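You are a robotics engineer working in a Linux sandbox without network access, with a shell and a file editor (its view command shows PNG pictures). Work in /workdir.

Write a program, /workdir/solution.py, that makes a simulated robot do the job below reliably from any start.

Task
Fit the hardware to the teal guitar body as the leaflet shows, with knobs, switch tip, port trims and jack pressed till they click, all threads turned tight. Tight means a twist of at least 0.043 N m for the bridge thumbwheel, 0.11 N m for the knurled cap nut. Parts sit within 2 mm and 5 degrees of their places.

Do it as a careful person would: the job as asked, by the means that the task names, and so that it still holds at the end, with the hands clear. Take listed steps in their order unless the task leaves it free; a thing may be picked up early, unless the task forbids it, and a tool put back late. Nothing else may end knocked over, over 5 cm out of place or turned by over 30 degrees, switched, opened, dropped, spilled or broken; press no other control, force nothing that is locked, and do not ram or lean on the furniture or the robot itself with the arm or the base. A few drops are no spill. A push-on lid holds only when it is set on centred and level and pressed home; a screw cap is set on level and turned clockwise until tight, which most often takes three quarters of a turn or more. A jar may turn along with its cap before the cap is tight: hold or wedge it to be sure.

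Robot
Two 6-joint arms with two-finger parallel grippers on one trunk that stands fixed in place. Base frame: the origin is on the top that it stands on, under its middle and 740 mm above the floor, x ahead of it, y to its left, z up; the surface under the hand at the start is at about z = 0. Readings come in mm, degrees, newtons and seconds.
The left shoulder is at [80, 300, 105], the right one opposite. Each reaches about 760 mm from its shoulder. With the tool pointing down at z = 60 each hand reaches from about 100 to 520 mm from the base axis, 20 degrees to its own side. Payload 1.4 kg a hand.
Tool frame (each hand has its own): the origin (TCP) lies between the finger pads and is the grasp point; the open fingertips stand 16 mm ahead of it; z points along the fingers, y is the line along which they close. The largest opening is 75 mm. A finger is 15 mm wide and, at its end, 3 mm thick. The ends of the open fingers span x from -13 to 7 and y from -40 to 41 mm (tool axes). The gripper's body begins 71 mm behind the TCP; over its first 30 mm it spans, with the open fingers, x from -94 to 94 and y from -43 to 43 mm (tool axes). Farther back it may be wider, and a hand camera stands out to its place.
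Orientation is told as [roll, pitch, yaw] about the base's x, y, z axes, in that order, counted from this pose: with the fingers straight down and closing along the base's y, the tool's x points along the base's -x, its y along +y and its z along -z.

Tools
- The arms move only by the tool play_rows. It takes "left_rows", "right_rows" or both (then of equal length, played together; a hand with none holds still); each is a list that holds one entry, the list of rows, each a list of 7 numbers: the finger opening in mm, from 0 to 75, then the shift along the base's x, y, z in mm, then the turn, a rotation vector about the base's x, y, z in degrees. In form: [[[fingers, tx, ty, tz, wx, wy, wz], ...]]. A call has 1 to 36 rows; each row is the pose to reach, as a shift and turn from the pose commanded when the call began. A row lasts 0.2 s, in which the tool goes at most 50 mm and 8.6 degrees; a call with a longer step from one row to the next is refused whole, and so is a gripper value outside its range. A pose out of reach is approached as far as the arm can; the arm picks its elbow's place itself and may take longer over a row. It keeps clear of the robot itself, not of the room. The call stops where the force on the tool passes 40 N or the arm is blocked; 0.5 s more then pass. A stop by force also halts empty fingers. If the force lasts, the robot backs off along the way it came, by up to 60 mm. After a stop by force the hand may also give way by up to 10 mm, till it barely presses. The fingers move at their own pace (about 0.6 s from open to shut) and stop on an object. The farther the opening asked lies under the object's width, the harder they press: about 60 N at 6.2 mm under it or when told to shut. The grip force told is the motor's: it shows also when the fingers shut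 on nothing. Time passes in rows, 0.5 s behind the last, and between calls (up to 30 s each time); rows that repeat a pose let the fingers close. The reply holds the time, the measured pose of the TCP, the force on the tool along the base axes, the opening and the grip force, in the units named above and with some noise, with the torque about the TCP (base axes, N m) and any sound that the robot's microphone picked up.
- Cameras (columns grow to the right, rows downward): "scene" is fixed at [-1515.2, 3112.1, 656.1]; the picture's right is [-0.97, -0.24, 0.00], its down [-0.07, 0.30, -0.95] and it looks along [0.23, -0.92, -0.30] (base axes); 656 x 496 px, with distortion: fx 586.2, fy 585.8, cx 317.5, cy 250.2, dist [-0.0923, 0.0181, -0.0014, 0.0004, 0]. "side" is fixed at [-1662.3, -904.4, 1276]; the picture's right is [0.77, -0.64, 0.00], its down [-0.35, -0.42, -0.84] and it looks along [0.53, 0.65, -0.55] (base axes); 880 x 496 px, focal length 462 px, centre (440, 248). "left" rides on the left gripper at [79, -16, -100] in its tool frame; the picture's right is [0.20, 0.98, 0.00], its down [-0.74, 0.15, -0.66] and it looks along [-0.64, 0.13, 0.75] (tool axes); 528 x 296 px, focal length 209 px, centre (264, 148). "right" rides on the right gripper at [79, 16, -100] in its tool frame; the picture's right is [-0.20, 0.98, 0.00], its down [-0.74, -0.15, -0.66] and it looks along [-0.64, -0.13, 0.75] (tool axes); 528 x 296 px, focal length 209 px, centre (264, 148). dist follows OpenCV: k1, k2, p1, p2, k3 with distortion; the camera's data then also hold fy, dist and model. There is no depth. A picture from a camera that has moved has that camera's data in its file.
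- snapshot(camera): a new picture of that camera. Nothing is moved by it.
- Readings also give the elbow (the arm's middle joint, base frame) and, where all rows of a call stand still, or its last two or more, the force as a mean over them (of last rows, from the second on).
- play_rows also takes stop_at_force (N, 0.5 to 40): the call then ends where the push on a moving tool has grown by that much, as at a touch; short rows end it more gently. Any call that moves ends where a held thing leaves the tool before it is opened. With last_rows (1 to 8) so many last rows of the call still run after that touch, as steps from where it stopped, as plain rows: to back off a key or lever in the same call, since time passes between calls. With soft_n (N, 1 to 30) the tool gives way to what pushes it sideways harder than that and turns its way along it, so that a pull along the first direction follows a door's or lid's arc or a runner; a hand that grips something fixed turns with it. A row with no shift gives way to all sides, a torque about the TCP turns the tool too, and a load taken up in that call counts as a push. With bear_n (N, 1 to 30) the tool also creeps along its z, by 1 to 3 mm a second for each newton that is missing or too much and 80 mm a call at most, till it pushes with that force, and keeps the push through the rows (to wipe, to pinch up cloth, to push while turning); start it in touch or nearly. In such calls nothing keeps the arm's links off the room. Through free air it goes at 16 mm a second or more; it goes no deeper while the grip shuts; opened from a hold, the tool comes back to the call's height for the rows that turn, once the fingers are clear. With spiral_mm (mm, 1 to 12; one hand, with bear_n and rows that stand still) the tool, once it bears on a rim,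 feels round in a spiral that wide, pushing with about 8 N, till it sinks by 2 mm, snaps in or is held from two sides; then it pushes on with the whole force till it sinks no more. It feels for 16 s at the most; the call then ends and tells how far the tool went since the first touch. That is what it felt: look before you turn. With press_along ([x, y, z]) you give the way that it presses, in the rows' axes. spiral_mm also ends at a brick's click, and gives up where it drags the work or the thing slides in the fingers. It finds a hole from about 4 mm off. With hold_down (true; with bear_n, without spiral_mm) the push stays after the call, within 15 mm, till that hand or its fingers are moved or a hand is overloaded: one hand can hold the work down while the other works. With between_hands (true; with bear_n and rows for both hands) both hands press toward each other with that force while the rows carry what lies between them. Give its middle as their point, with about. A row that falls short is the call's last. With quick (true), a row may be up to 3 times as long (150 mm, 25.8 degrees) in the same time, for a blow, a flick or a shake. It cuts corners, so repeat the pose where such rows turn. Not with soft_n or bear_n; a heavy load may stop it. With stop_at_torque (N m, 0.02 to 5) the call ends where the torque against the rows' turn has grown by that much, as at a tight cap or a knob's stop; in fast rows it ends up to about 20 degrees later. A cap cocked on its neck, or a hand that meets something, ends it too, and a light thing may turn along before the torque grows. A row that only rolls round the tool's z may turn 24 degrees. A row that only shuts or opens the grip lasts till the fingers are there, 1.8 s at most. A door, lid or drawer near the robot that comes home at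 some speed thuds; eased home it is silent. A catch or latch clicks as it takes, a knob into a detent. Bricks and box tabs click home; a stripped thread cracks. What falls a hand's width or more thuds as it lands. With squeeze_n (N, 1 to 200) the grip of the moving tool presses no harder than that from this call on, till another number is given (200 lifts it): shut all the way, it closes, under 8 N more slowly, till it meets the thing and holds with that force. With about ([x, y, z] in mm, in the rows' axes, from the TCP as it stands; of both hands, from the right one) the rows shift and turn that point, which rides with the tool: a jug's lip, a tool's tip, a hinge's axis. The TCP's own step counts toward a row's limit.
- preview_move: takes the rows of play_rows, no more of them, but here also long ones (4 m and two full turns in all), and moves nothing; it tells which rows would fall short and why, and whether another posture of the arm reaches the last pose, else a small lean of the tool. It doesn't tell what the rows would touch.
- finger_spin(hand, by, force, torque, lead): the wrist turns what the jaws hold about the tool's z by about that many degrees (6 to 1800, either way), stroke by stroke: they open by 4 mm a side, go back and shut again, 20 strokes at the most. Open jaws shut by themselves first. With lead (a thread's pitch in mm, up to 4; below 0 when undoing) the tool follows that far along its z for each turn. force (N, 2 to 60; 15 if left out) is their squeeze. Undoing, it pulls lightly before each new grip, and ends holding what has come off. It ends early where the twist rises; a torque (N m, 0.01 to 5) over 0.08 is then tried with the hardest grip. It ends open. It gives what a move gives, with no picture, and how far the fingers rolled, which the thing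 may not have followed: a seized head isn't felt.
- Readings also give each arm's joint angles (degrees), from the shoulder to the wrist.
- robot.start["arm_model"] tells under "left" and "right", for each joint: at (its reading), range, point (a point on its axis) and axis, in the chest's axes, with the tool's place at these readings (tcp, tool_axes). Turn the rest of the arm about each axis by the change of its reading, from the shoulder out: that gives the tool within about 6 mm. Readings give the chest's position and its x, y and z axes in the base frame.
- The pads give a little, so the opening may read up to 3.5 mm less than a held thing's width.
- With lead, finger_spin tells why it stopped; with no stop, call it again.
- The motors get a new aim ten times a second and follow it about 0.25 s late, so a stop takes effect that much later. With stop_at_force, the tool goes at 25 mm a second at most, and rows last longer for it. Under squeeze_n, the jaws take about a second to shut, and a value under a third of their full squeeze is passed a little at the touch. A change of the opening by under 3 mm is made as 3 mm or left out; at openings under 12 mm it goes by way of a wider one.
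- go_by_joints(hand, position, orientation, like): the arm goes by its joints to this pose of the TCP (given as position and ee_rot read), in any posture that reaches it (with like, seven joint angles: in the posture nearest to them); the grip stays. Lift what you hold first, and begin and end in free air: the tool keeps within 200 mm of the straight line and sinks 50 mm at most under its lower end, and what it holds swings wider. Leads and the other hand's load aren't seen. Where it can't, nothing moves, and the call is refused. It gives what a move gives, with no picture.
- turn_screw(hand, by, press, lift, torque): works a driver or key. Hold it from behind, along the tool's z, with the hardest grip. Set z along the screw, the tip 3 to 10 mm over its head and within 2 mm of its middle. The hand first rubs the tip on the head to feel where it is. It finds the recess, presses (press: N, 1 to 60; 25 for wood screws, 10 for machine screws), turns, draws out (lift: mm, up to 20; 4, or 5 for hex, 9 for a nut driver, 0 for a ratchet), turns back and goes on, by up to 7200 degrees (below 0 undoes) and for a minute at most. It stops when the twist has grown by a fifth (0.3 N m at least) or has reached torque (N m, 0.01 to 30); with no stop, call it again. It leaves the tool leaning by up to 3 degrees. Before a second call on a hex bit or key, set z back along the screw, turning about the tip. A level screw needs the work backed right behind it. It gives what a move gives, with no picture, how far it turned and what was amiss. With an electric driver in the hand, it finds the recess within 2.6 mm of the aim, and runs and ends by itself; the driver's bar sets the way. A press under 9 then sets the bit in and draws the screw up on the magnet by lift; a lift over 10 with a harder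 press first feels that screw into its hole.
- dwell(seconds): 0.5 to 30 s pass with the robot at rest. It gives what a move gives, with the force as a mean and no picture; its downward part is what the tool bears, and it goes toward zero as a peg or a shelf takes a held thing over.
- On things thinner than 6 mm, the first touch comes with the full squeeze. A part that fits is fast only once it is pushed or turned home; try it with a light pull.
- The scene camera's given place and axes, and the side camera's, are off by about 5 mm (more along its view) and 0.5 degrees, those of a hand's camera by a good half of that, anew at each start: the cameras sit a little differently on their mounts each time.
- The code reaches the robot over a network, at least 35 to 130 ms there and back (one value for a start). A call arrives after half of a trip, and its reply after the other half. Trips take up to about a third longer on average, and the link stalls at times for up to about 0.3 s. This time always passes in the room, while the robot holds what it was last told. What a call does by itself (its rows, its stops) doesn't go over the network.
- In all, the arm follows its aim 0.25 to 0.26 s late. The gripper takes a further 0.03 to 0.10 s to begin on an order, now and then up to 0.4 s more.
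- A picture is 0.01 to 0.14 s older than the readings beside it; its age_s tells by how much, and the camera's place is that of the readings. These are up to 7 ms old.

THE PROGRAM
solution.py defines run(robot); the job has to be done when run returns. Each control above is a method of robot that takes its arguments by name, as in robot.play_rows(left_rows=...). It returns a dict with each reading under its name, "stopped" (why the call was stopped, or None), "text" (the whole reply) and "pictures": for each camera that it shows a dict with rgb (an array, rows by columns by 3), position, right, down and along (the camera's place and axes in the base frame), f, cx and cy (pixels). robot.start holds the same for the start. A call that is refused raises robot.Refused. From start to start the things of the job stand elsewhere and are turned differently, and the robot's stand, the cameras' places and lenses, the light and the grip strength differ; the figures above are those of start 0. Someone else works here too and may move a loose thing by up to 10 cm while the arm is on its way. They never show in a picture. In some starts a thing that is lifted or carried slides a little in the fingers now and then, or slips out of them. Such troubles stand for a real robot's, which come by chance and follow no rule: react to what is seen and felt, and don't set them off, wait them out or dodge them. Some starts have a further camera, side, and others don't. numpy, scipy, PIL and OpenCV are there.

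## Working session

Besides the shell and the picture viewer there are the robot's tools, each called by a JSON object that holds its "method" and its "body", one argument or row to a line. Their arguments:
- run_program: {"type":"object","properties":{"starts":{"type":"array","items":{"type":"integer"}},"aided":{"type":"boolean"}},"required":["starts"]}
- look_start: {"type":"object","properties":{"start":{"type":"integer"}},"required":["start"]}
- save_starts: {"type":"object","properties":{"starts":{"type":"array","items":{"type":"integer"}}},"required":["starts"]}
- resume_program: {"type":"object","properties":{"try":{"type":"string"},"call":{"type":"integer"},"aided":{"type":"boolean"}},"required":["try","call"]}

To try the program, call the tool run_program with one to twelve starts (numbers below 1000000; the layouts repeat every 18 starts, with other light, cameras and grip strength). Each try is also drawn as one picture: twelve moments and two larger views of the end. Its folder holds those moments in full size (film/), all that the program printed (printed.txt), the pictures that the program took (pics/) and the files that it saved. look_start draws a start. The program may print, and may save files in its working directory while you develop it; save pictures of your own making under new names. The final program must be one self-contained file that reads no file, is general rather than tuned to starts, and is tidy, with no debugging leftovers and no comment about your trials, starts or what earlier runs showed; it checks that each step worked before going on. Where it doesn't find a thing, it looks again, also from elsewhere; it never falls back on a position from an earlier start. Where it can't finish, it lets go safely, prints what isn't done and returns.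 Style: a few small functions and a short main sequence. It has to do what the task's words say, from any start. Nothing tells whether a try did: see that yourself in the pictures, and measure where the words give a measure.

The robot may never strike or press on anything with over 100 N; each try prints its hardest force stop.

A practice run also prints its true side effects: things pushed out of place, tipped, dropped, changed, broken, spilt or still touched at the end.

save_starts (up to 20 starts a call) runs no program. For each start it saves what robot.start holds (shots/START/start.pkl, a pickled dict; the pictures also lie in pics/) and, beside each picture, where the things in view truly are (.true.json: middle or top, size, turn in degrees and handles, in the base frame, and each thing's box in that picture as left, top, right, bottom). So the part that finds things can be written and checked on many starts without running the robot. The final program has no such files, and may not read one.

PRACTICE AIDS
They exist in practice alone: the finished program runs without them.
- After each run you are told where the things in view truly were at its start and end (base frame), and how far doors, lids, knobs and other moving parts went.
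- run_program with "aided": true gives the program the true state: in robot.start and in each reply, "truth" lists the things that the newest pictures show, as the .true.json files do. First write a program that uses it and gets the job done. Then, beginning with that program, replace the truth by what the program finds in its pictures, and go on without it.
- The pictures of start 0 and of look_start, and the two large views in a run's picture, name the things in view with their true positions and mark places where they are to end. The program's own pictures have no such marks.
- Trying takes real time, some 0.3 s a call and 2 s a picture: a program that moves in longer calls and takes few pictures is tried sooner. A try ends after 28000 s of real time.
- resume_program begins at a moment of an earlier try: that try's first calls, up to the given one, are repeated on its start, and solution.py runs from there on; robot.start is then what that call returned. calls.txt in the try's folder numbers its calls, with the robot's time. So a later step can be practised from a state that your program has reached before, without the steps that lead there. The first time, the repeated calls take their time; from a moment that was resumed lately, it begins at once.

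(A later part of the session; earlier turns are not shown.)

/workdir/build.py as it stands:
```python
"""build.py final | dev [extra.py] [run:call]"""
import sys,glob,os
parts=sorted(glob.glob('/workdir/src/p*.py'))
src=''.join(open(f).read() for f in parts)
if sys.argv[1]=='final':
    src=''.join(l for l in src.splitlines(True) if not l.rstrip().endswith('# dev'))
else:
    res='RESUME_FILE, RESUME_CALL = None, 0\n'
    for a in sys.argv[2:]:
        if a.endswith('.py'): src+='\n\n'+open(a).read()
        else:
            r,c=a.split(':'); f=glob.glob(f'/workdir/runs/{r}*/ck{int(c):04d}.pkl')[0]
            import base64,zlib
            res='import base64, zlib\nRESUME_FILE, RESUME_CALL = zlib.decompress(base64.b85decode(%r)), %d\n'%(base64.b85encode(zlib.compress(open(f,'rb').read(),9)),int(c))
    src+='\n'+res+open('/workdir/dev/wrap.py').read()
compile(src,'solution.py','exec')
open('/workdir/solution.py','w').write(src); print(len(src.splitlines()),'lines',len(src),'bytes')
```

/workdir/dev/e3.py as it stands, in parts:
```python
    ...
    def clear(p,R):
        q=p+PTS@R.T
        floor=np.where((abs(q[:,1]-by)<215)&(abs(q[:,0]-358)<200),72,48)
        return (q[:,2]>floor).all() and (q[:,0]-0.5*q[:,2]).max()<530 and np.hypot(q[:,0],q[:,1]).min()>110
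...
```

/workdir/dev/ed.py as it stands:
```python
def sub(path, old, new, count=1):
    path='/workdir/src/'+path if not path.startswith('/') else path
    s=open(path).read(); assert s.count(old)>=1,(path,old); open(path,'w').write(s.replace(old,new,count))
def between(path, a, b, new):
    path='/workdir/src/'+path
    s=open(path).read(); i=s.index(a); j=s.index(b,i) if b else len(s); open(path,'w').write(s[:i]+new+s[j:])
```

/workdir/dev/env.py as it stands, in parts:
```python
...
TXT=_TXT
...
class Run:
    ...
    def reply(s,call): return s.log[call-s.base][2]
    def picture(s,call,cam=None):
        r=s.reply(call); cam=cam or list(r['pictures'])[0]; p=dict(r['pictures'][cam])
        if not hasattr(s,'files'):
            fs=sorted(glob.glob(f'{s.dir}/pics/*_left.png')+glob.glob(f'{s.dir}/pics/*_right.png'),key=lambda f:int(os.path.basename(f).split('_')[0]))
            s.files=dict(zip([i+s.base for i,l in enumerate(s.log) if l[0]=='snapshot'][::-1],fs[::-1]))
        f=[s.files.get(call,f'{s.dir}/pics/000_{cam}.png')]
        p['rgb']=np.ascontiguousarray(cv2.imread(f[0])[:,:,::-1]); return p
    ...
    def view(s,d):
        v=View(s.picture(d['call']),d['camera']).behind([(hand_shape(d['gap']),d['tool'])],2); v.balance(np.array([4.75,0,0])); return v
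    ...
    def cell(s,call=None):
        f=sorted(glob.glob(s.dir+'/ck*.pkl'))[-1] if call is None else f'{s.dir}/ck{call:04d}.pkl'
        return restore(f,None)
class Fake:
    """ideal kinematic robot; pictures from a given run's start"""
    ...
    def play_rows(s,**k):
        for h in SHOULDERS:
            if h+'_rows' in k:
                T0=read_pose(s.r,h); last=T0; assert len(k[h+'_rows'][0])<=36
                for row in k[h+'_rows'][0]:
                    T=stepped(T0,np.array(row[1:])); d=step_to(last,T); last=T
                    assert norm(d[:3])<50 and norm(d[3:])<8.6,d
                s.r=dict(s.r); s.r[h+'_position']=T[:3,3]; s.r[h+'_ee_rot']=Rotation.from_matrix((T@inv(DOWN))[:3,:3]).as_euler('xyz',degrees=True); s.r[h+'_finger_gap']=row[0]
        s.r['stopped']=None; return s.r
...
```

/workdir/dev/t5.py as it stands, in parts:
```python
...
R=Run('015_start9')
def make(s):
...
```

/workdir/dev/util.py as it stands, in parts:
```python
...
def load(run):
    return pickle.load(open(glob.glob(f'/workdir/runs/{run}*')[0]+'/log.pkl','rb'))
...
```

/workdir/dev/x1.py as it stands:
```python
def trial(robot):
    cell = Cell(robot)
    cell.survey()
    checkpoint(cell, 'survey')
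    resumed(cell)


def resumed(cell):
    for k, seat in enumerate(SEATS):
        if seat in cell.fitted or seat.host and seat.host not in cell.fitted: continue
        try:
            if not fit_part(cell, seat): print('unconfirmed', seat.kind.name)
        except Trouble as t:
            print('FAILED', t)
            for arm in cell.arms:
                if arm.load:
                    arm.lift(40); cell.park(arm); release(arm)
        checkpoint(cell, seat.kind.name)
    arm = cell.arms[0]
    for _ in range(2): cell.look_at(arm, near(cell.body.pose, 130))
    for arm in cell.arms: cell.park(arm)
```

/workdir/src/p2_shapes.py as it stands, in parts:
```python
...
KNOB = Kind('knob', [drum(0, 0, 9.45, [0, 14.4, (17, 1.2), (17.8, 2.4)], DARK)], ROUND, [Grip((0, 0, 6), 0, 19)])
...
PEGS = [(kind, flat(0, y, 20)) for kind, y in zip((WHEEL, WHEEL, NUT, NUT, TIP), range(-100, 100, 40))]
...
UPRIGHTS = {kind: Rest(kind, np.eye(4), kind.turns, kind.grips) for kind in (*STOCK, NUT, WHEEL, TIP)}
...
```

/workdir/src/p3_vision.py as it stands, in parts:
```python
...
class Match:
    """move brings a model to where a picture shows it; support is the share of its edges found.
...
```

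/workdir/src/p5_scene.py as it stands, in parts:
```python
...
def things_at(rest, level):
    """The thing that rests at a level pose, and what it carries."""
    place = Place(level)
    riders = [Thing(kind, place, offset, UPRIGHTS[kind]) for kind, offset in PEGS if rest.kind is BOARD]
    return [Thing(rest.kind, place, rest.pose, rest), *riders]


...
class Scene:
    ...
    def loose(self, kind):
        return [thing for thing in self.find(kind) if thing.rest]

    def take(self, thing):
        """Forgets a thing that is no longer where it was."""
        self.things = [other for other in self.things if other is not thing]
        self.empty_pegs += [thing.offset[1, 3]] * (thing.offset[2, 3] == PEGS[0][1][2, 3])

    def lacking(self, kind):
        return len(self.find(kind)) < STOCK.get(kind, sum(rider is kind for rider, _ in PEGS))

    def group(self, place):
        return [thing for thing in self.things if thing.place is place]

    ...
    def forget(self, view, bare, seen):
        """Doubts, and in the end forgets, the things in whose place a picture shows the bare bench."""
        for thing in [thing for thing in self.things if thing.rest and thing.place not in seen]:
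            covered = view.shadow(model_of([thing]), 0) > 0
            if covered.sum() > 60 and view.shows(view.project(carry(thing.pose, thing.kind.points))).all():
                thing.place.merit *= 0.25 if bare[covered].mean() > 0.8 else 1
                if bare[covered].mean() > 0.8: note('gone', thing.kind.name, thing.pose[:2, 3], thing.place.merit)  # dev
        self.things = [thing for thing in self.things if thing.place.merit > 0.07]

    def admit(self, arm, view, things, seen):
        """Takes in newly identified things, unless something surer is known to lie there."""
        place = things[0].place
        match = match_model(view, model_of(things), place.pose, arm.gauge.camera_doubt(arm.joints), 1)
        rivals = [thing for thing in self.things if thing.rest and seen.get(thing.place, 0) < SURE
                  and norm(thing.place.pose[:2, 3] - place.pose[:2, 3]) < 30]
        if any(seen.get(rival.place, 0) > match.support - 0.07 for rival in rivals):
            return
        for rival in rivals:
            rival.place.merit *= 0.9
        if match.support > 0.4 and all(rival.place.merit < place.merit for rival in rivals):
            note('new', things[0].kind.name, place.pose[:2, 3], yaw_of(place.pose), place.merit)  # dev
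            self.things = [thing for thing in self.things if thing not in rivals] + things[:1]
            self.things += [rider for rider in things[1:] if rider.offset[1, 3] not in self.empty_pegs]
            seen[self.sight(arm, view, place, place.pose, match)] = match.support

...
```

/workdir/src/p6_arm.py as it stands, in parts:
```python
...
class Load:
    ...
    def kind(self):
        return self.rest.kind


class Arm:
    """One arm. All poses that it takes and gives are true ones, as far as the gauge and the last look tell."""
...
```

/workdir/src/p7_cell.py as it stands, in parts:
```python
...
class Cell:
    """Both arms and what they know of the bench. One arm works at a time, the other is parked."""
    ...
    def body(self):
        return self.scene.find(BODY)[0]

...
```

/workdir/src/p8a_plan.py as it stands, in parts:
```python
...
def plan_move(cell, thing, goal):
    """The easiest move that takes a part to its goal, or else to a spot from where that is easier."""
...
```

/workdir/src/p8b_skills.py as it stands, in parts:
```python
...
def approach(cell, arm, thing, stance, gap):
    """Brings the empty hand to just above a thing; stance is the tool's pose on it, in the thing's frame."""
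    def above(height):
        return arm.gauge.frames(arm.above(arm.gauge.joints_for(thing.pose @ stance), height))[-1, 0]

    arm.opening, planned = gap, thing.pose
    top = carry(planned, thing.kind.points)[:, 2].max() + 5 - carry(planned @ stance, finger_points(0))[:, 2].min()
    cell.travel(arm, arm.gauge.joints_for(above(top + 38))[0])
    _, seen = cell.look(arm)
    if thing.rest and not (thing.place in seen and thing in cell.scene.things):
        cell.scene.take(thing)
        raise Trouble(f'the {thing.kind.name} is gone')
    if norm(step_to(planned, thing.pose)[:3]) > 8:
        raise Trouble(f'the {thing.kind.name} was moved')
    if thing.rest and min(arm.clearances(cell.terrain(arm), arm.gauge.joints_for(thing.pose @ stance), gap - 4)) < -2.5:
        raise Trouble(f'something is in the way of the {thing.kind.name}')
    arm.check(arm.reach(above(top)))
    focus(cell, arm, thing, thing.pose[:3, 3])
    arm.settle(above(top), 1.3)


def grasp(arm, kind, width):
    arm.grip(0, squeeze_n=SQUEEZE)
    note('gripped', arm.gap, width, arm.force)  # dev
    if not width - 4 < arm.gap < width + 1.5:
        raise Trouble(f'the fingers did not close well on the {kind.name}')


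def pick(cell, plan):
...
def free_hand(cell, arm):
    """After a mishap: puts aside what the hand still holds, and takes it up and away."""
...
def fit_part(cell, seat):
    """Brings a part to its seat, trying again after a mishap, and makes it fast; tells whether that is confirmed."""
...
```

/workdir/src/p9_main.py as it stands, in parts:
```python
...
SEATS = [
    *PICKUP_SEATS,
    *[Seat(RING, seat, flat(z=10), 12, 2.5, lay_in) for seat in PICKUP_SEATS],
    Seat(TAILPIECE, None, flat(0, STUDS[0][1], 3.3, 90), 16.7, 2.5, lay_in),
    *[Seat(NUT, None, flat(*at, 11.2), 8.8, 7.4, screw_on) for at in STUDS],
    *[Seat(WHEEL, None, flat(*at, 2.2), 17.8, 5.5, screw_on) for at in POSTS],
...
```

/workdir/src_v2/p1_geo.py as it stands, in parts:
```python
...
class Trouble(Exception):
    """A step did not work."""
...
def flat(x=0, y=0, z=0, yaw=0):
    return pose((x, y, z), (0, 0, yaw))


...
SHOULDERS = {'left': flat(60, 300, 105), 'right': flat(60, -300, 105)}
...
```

```bash
cd /workdir/dev && python3 - <<'E'
from ed import *
between('p5_scene.py','    def take(','    def lacking','''    def remove(self, things):
        self.things = [thing for thing in self.things if thing not in things]

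    def take(self, thing):
        """Notes that a thing was picked up."""
        self.remove([thing])
        self.empty_pegs += [peg[1, 3] for _, peg in PEGS if np.array_equal(peg, thing.offset)]

''')
sub('p5_scene.py','''            self.things = [thing for thing in self.things if thing not in rivals] + things[:1]
            self.things += [rider for rider in things[1:] if rider.offset[1, 3] not in self.empty_pegs]
''','''            self.remove(rivals)
            self.things += things[:1] + [rider for rider in things[1:] if rider.offset[1, 3] not in self.empty_pegs]
''')
sub('p5_scene.py','''        self.things = [thing for thing in self.things if thing.place.merit > 0.07]''','''        self.remove([thing for thing in self.things if thing.place.merit < 0.07])''')
sub('p8b_skills.py','''        cell.scene.take(thing)
        raise Trouble(f'the {thing.kind.name} is gone')''','''        cell.scene.remove(cell.scene.group(thing.place))
        raise Trouble(f'the {thing.kind.name} is gone')''')
sub('p8b_skills.py','''    cell.scene.take(thing)
    grasp(arm, thing.kind, load.width)
''','''    cell.scene.remove([thing])
    grasp(arm, thing.kind, load.width)
    cell.scene.take(thing)
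''')
E
(python3 t5.py 0 1 2 3 4 5 6 7 8 > ../tmp/a.txt 2>&1 &  python3 t5.py 9 10 11 12 13 14 15 16 17 > ../tmp/b.txt 2>&1; wait); cat ../tmp/a.txt ../tmp/b.txt
```

```text
0 8s black r0(-0>-0) | silve r0(-0>-0) | picku r0(-0>-0) | picku NOWAY[ 548. -402.] | tailp l6(-0>-0) | cap r14(10>10) Sl200/7 | cap r0(-0>-0) Sl200/0 | thumb r0(-0>-0) Sr200/7 | thumb r0(-0>-0) Sr200/0 | bridg none | contr l0(-0>-0) | switc r0(-0>-0) | knob l0(-0>-0) | knob none | knob none | knob none | jack none Tl0 | large l53(20>20) Tr10 | small none Tr14 | small none Tr0
1 9s black r0(-0>-0) | silve r0(-0>-0) | picku r14(-0>-0) | picku r106(20>20) | tailp l6(-0>-0) | cap none Sl200/7 | cap none Sl200/0 | thumb none Sr200/7 | thumb none Sr200/0 | bridg r2(-0>-0) | contr l56(10>10) | switc none | knob l0(-0>-0) | knob l13(10>10) | knob none | knob none | jack NOWAY[ 535. -414.] Tl0 | large none Tr10 | small l44(20>20) Tr14 | small none Tr0
2 32s black r8(-7>-7) | silve r163(28>28) r0(-0>-0) | picku r8(-7>-7) | picku r108(28>28) r0(-0>-0) | tailp l0(-0>-0) | cap r60(20>20) Sl200/0 | cap r27(-14>-14) Sl200/0 | thumb r21(10>10) Sl200/0 | thumb r2(-0>-0) Sl200/0 | bridg l0(-0>-0) | contr NOWAY[565. 328.] | switc r9(-7>-7) | knob l0(-0>-0) | knob l0(-0>-0) | knob l0(-0>-0) | knob l0(-0>-0) | jack r162(-47>33) Tl0 | large l15(10>10) Tl10 | small l11(-0>-0) Tl10 | small l19(10>10) Tr10
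3 19s black r0(-0>-0) | silve r0(-0>-0) | picku r0(-0>-0) | picku NOWAY[ 559. -597.] | tailp r21(10>10) | cap none Sr200/0 | cap none Sr200/0 | thumb none Sr200/0 | thumb none Sr200/0 | bridg r30(-0>-0) | contr r0(-0>-0) | switc none | knob r0(-0>-0) | knob r26(10>10) | knob r45(20>20) | knob l60(-0>-0) r0(-0>-0) | jack r172(-0>-0) r112(-39>42) Tr0 | large none Tr0 | small none Tr0 | small none Tr0
4 20s black l0(-0>-0) | silve l42(10>10) | picku r60(-0>-0) l0(-0>-0) | picku NOWAY[564. -87.] | tailp l0(-0>-0) | cap none Sl200/0 | cap none Sl200/0 | thumb none Sl200/0 | thumb none Sl200/0 | bridg l0(-0>-0) | contr l77(20>20) | switc none | knob l0(-0>-0) | knob l0(-0>-0) | knob l14(10>10) | knob l89(28>28) | jack r189(-14>-14) l112(-39>42) Tl0 | large l123(-28>-28) Tl0 | small l0(-0>-0) Tl0 | small none Tl0
5 19s black NOWAY[ 646. -126.] | silve r81(-21>-21) | picku l2(-0>-0) | picku r80(-21>-21) | tailp l199(-43>-43) l0(-0>-0) | cap r60(-0>-0) l0(-0>-0) Sl200/0 | cap l109(-28>-28) Sl200/0 | thumb l49(20>20) Sl200/0 | thumb l93(-28>-28) Sl200/0 | bridg NOWAY[553. 472.] | contr l0(-0>-0) | switc r64(28>28) | knob l10(-7>-7) | knob none | knob none | knob none | jack r238(-28>-28) l112(-39>42) Tl0 | large l0(-0>-0) Tl0 | small none Tl0 | small none Tl0
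6 38s black l8(-7>-7) | silve l0(-0>-0) | picku l0(-0>-0) | picku l56(-21>-21) | tailp l8(-7>-7) | cap l1(-0>-0) Sl200/0 | cap l12(-0>-0) Sl200/0 | thumb l0(-0>-0) Sl200/0 | thumb l0(-0>-0) Sl200/0 | bridg l16(-7>-7) | contr NOWAY[558. 806.] | switc l25(10>10) | knob l0(-0>-0) | knob l0(-0>-0) | knob l0(-0>-0) | knob l128(-34>-34) l0(-0>-0) | jack NOWAY[575. -11.] Tl0 | large l3(-0>-0) Tl0 | small l52(-21>-21) Tl0 | small NOWAY[588. 593.] Tl0
7 11s black l12(-7>-7) | silve NOWAY[601. -97.] | picku l8(-7>-7) | picku l97(-28>-28) | tailp NOWAY[532. 643.] | cap l15(10>10) Sl200/0 | cap l21(10>10) Sl200/0 | thumb l0(-0>-0) Sl200/0 | thumb l2(-0>-0) Sl200/0 | bridg l0(-0>-0) | contr l0(-0>-0) | switc l39(20>20) | knob l148(41>41) | knob none | knob none | knob none | jack none Tl0 | large none Tl0 | small NOWAY[535. 781.] Tl0 | small none Tl0
8 10s black r92(20>20) | silve r0(-0>-0) | picku r8(-7>-7) | picku r92(-28>-28) | tailp l76(-14>-14) r0(-0>-0) | cap none Sr200/0 | cap none Sr200/0 | thumb none Sr200/0 | thumb none Sr200/0 | bridg l60(-0>-0) r0(-0>-0) | contr r0(-0>-0) | switc none | knob l42(20>20) | knob r88(-28>-28) | knob none | knob none | jack NOWAY[ 564. -676.] Tr0 | large r21(10>10) Tr0 | small r0(-0>-0) Tr0 | small none Tr0
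9 30s black l11(-7>-7) | silve r8(-7>-7) | picku r56(-21>-21) | picku NOWAY[ 528. -178.] | tailp l0(-0>-0) | cap r60(-0>-0) l0(-0>-0) Sl200/0 | cap r60(-0>-0) l0(-0>-0) Sl200/0 | thumb r93(-28>-28) Sl200/0 | thumb r56(-21>-21) Sl200/0 | bridg l0(-0>-0) | contr l0(-0>-0) | switc r4(-0>-0) | knob l0(-0>-0) | knob l0(-0>-0) | knob l0(-0>-0) | knob l0(-0>-0) | jack r172(-0>-0) l112(-39>42) Tl0 | large NOWAY[586. 443.] Tl0 | small l49(20>20) Tl0 | small l124(-34>-34) Tl0
10 14s black r7(-0>-0) | silve r0(-0>-0) | picku r0(-0>-0) | picku NOWAY[ 581. -598.] | tailp r0(-0>-0) | cap none Sr200/0 | cap none Sr200/0 | thumb none Sr200/0 | thumb none Sr200/0 | bridg r28(-14>-14) | contr r0(-0>-0) | switc none | knob r0(-0>-0) | knob r0(-0>-0) | knob l60(-0>-0) r0(-0>-0) | knob r88(-28>-28) | jack r112(-39>42) Tr0 | large none Tr0 | small none Tr0 | small none Tr0
11 14s black r0(-0>-0) | silve r6(-0>-0) | picku r1(-0>-0) | picku NOWAY[ 415. -817.] | tailp r4(-0>-0) | cap none Sr200/0 | cap none Sr200/0 | thumb none Sr200/0 | thumb none Sr200/0 | bridg r0(-0>-0) | contr r77(-28>-28) | switc none | knob l42(20>20) | knob r60(28>28) | knob none | knob none | jack r172(-0>-0) r112(-39>42) Tr0 | large r0(-0>-0) Tr0 | small r95(28>28) Tr0 | small none Tr0
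12 27s black r0(-0>-0) | silve r119(-34>-34) | picku r0(-0>-0) | picku r0(-0>-0) | tailp r0(-0>-0) | cap none Sr200/0 | cap none Sr200/0 | thumb none Sr200/0 | thumb none Sr200/0 | bridg r0(-0>-0) | contr l60(-0>-0) r0(-0>-0) | switc none | knob r0(-0>-0) | knob r1(-0>-0) | knob r42(20>20) | knob r78(20>20) | jack none Tr0 | large none Tr0 | small none Tr0 | small none Tr0
13 24s black r18(-7>-7) | silve r10(-7>-7) | picku r0(-0>-0) | picku NOWAY[ 652. -567.] | tailp l60(-0>-0) r0(-0>-0) | cap r46(20>20) Sr200/0 | cap r49(20>20) Sr200/0 | thumb r42(20>20) Sr200/0 | thumb r44(10>10) Sr200/0 | bridg r0(-0>-0) | contr r0(-0>-0) | switc r68(20>20) | knob r0(-0>-0) | knob r0(-0>-0) | knob r0(-0>-0) | knob r29(-14>-14) | jack r172(-0>-0) r112(-39>42) Tr0 | large l72(10>10) r0(-0>-0) Tr0 | small r3(-0>-0) Tr0 | small l60(-0>-0) r0(-0>-0) Tr0
14 11s black l8(-7>-7) | silve r8(-7>-7) | picku l55(-21>-21) | picku r8(-7>-7) | tailp l0(-0>-0) | cap none Sl200/0 | cap none Sl200/0 | thumb none Sl200/0 | thumb none Sl200/0 | bridg NOWAY[557. 416.] | contr l0(-0>-0) | switc none | knob l0(-0>-0) | knob l0(-0>-0) | knob l186(-43>-43) l0(-0>-0) | knob none | jack none Tl0 | large l1(-0>-0) Tl0 | small l0(-0>-0) Tl0 | small l0(-0>-0) Tl0
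15 17s black l0(-0>-0) | silve r81(-21>-21) | picku l12(-7>-7) | picku r80(-21>-21) | tailp l8(-7>-7) | cap none Sl200/0 | cap none Sl200/0 | thumb none Sl200/0 | thumb none Sl200/0 | bridg l0(-0>-0) | contr l0(-0>-0) | switc none | knob l0(-0>-0) | knob l0(-0>-0) | knob l30(10>10) | knob NOWAY[652. 570.] | jack r172(-0>-0) l112(-39>42) Tl0 | large l76(20>20) Tl0 | small l0(-0>-0) Tl0 | small none Tl0
16 15s black r0(-0>-0) | silve r0(-0>-0) | picku r0(-0>-0) | picku NOWAY[ 554. -614.] | tailp l77(10>10) r0(-0>-0) | cap none Sr200/0 | cap none Sr200/0 | thumb none Sr200/0 | thumb none Sr200/0 | bridg r0(-0>-0) | contr r0(-0>-0) | switc none | knob r0(-0>-0) | knob r0(-0>-0) | knob r0(-0>-0) | knob l108(-28>-28) r0(-0>-0) | jack NOWAY[ 294. -817.] Tr0 | large none Tr0 | small none Tr0 | small none Tr0
17 23s black r50(-21>-21) | silve NOWAY[ 502. -148.] | picku l13(-7>-7) | picku r8(-7>-7) | tailp l127(-34>-34) l0(-0>-0) | cap r60(-0>-0) l0(-0>-0) Sl200/0 | cap r60(-0>-0) l0(-0>-0) Sl200/0 | thumb r93(-28>-28) Sl200/0 | thumb r56(-21>-21) Sl200/0 | bridg l0(-0>-0) | contr l0(-0>-0) | switc r4(-0>-0) | knob l0(-0>-0) | knob l16(10>10) | knob none | knob none | jack r221(-28>-28) l112(-39>42) Tl0 | large l1(-0>-0) Tl0 | small l0(-0>-0) Tl0 | small none Tl0
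```

```bash
cd /workdir/dev && cat > dry.py <<'E'
"""dry run with an ideal robot and blind vision"""
import env; from env import *
import t5
cell=t5.make(int(sys.argv[1]) if len(sys.argv)>1 else 9); R=t5.R
start=dict(R.reply(0)); start['pictures']={c:R.picture(0,c) for c in SHOULDERS}
class F(Fake):
    n=0
    def play_rows(s,**k):
        s.n+=1; r=dict(Fake.play_rows(s,**k))
        for h in SHOULDERS:
            if r[h+'_finger_gap']==0: r[h+'_finger_gap']=WIDTH[0]
        return r
WIDTH=[0]; rb=F(start)
for a in cell.arms: a.robot=rb; a.take(start)
cell.parked.clear()
G=env.__dict__
_grasp=G['grasp']
def grasp(arm,kind,width): WIDTH[0]=width-1; _grasp(arm,kind,width)
G['grasp']=grasp
def look(s,arm): arm.correction=np.eye(4); return arm.view(),{t.place:1 for t in s.scene.things}
Cell.look=look; Arm.see_fingers=lambda s,v:None
_fit=G['fit']
def fit(*a,**k): m=_fit(*a,**k); return Match(np.eye(4),0.6,100)
G['fit']=fit
for seat in SEATS:
    if not cell.scene.loose(seat.kind): print('skip',seat.kind.name); continue
    try: print(seat.kind.name,fit_part(cell,seat),rb.n)
    except Trouble as t: print('FAILED',t)
a=cell.arms[0]; p=plan_move(cell,things_at(UPRIGHTS[KNOB],flat(300,450))[0],cell.body.pose); cell.scene.things.append(p.thing); pick(cell,p); free_hand(cell,p.arm); print(TXT[-3:])
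open('../tmp/dry.txt','w').write('\n'.join(TXT))
E
time python3 dry.py 9 2>&1 | tail -32
```

```text
black pickup True 23
silver pickup True 46
pickup ring True 68
FAILED the pickup ring is out of reach
tailpiece True 93
cap nut False 290
cap nut False 488
thumbwheel False 602
thumbwheel False 716
bridge True 739
control panel True 763
switch tip False 854
knob False 941
knob False 1028
knob: no free way was found
knob: no free way was found
knob: no free way was found
knob: no free way was found
knob: no free way was found
knob: no free way was found
knob: no free way was found
knob: no free way was found
FAILED a pose is out of reach
knob: no free way was found
FAILED a pose is out of reach
jack: no free way was found
jack False 1078
FAILED the large port trim is out of reach
small port trim False 1150
small port trim False 1223
['0 push 3.30 left 2.10 lag -0.00 [0.90 -0.20 -0.20]', '0 push 2.50 left -0.40 lag -0.00 [0.90 -0.20 -0.20]', '0 put down [312.0 468.0 -9.40] 0.00 [0.90 -0.20 -0.20]']
real	0m55.532s
user	0m52.893s
sys	0m2.769s
```

```bash
cd /workdir && python3 build.py dev dev/x1.py
```

```text
1997 lines 95342 bytes
```

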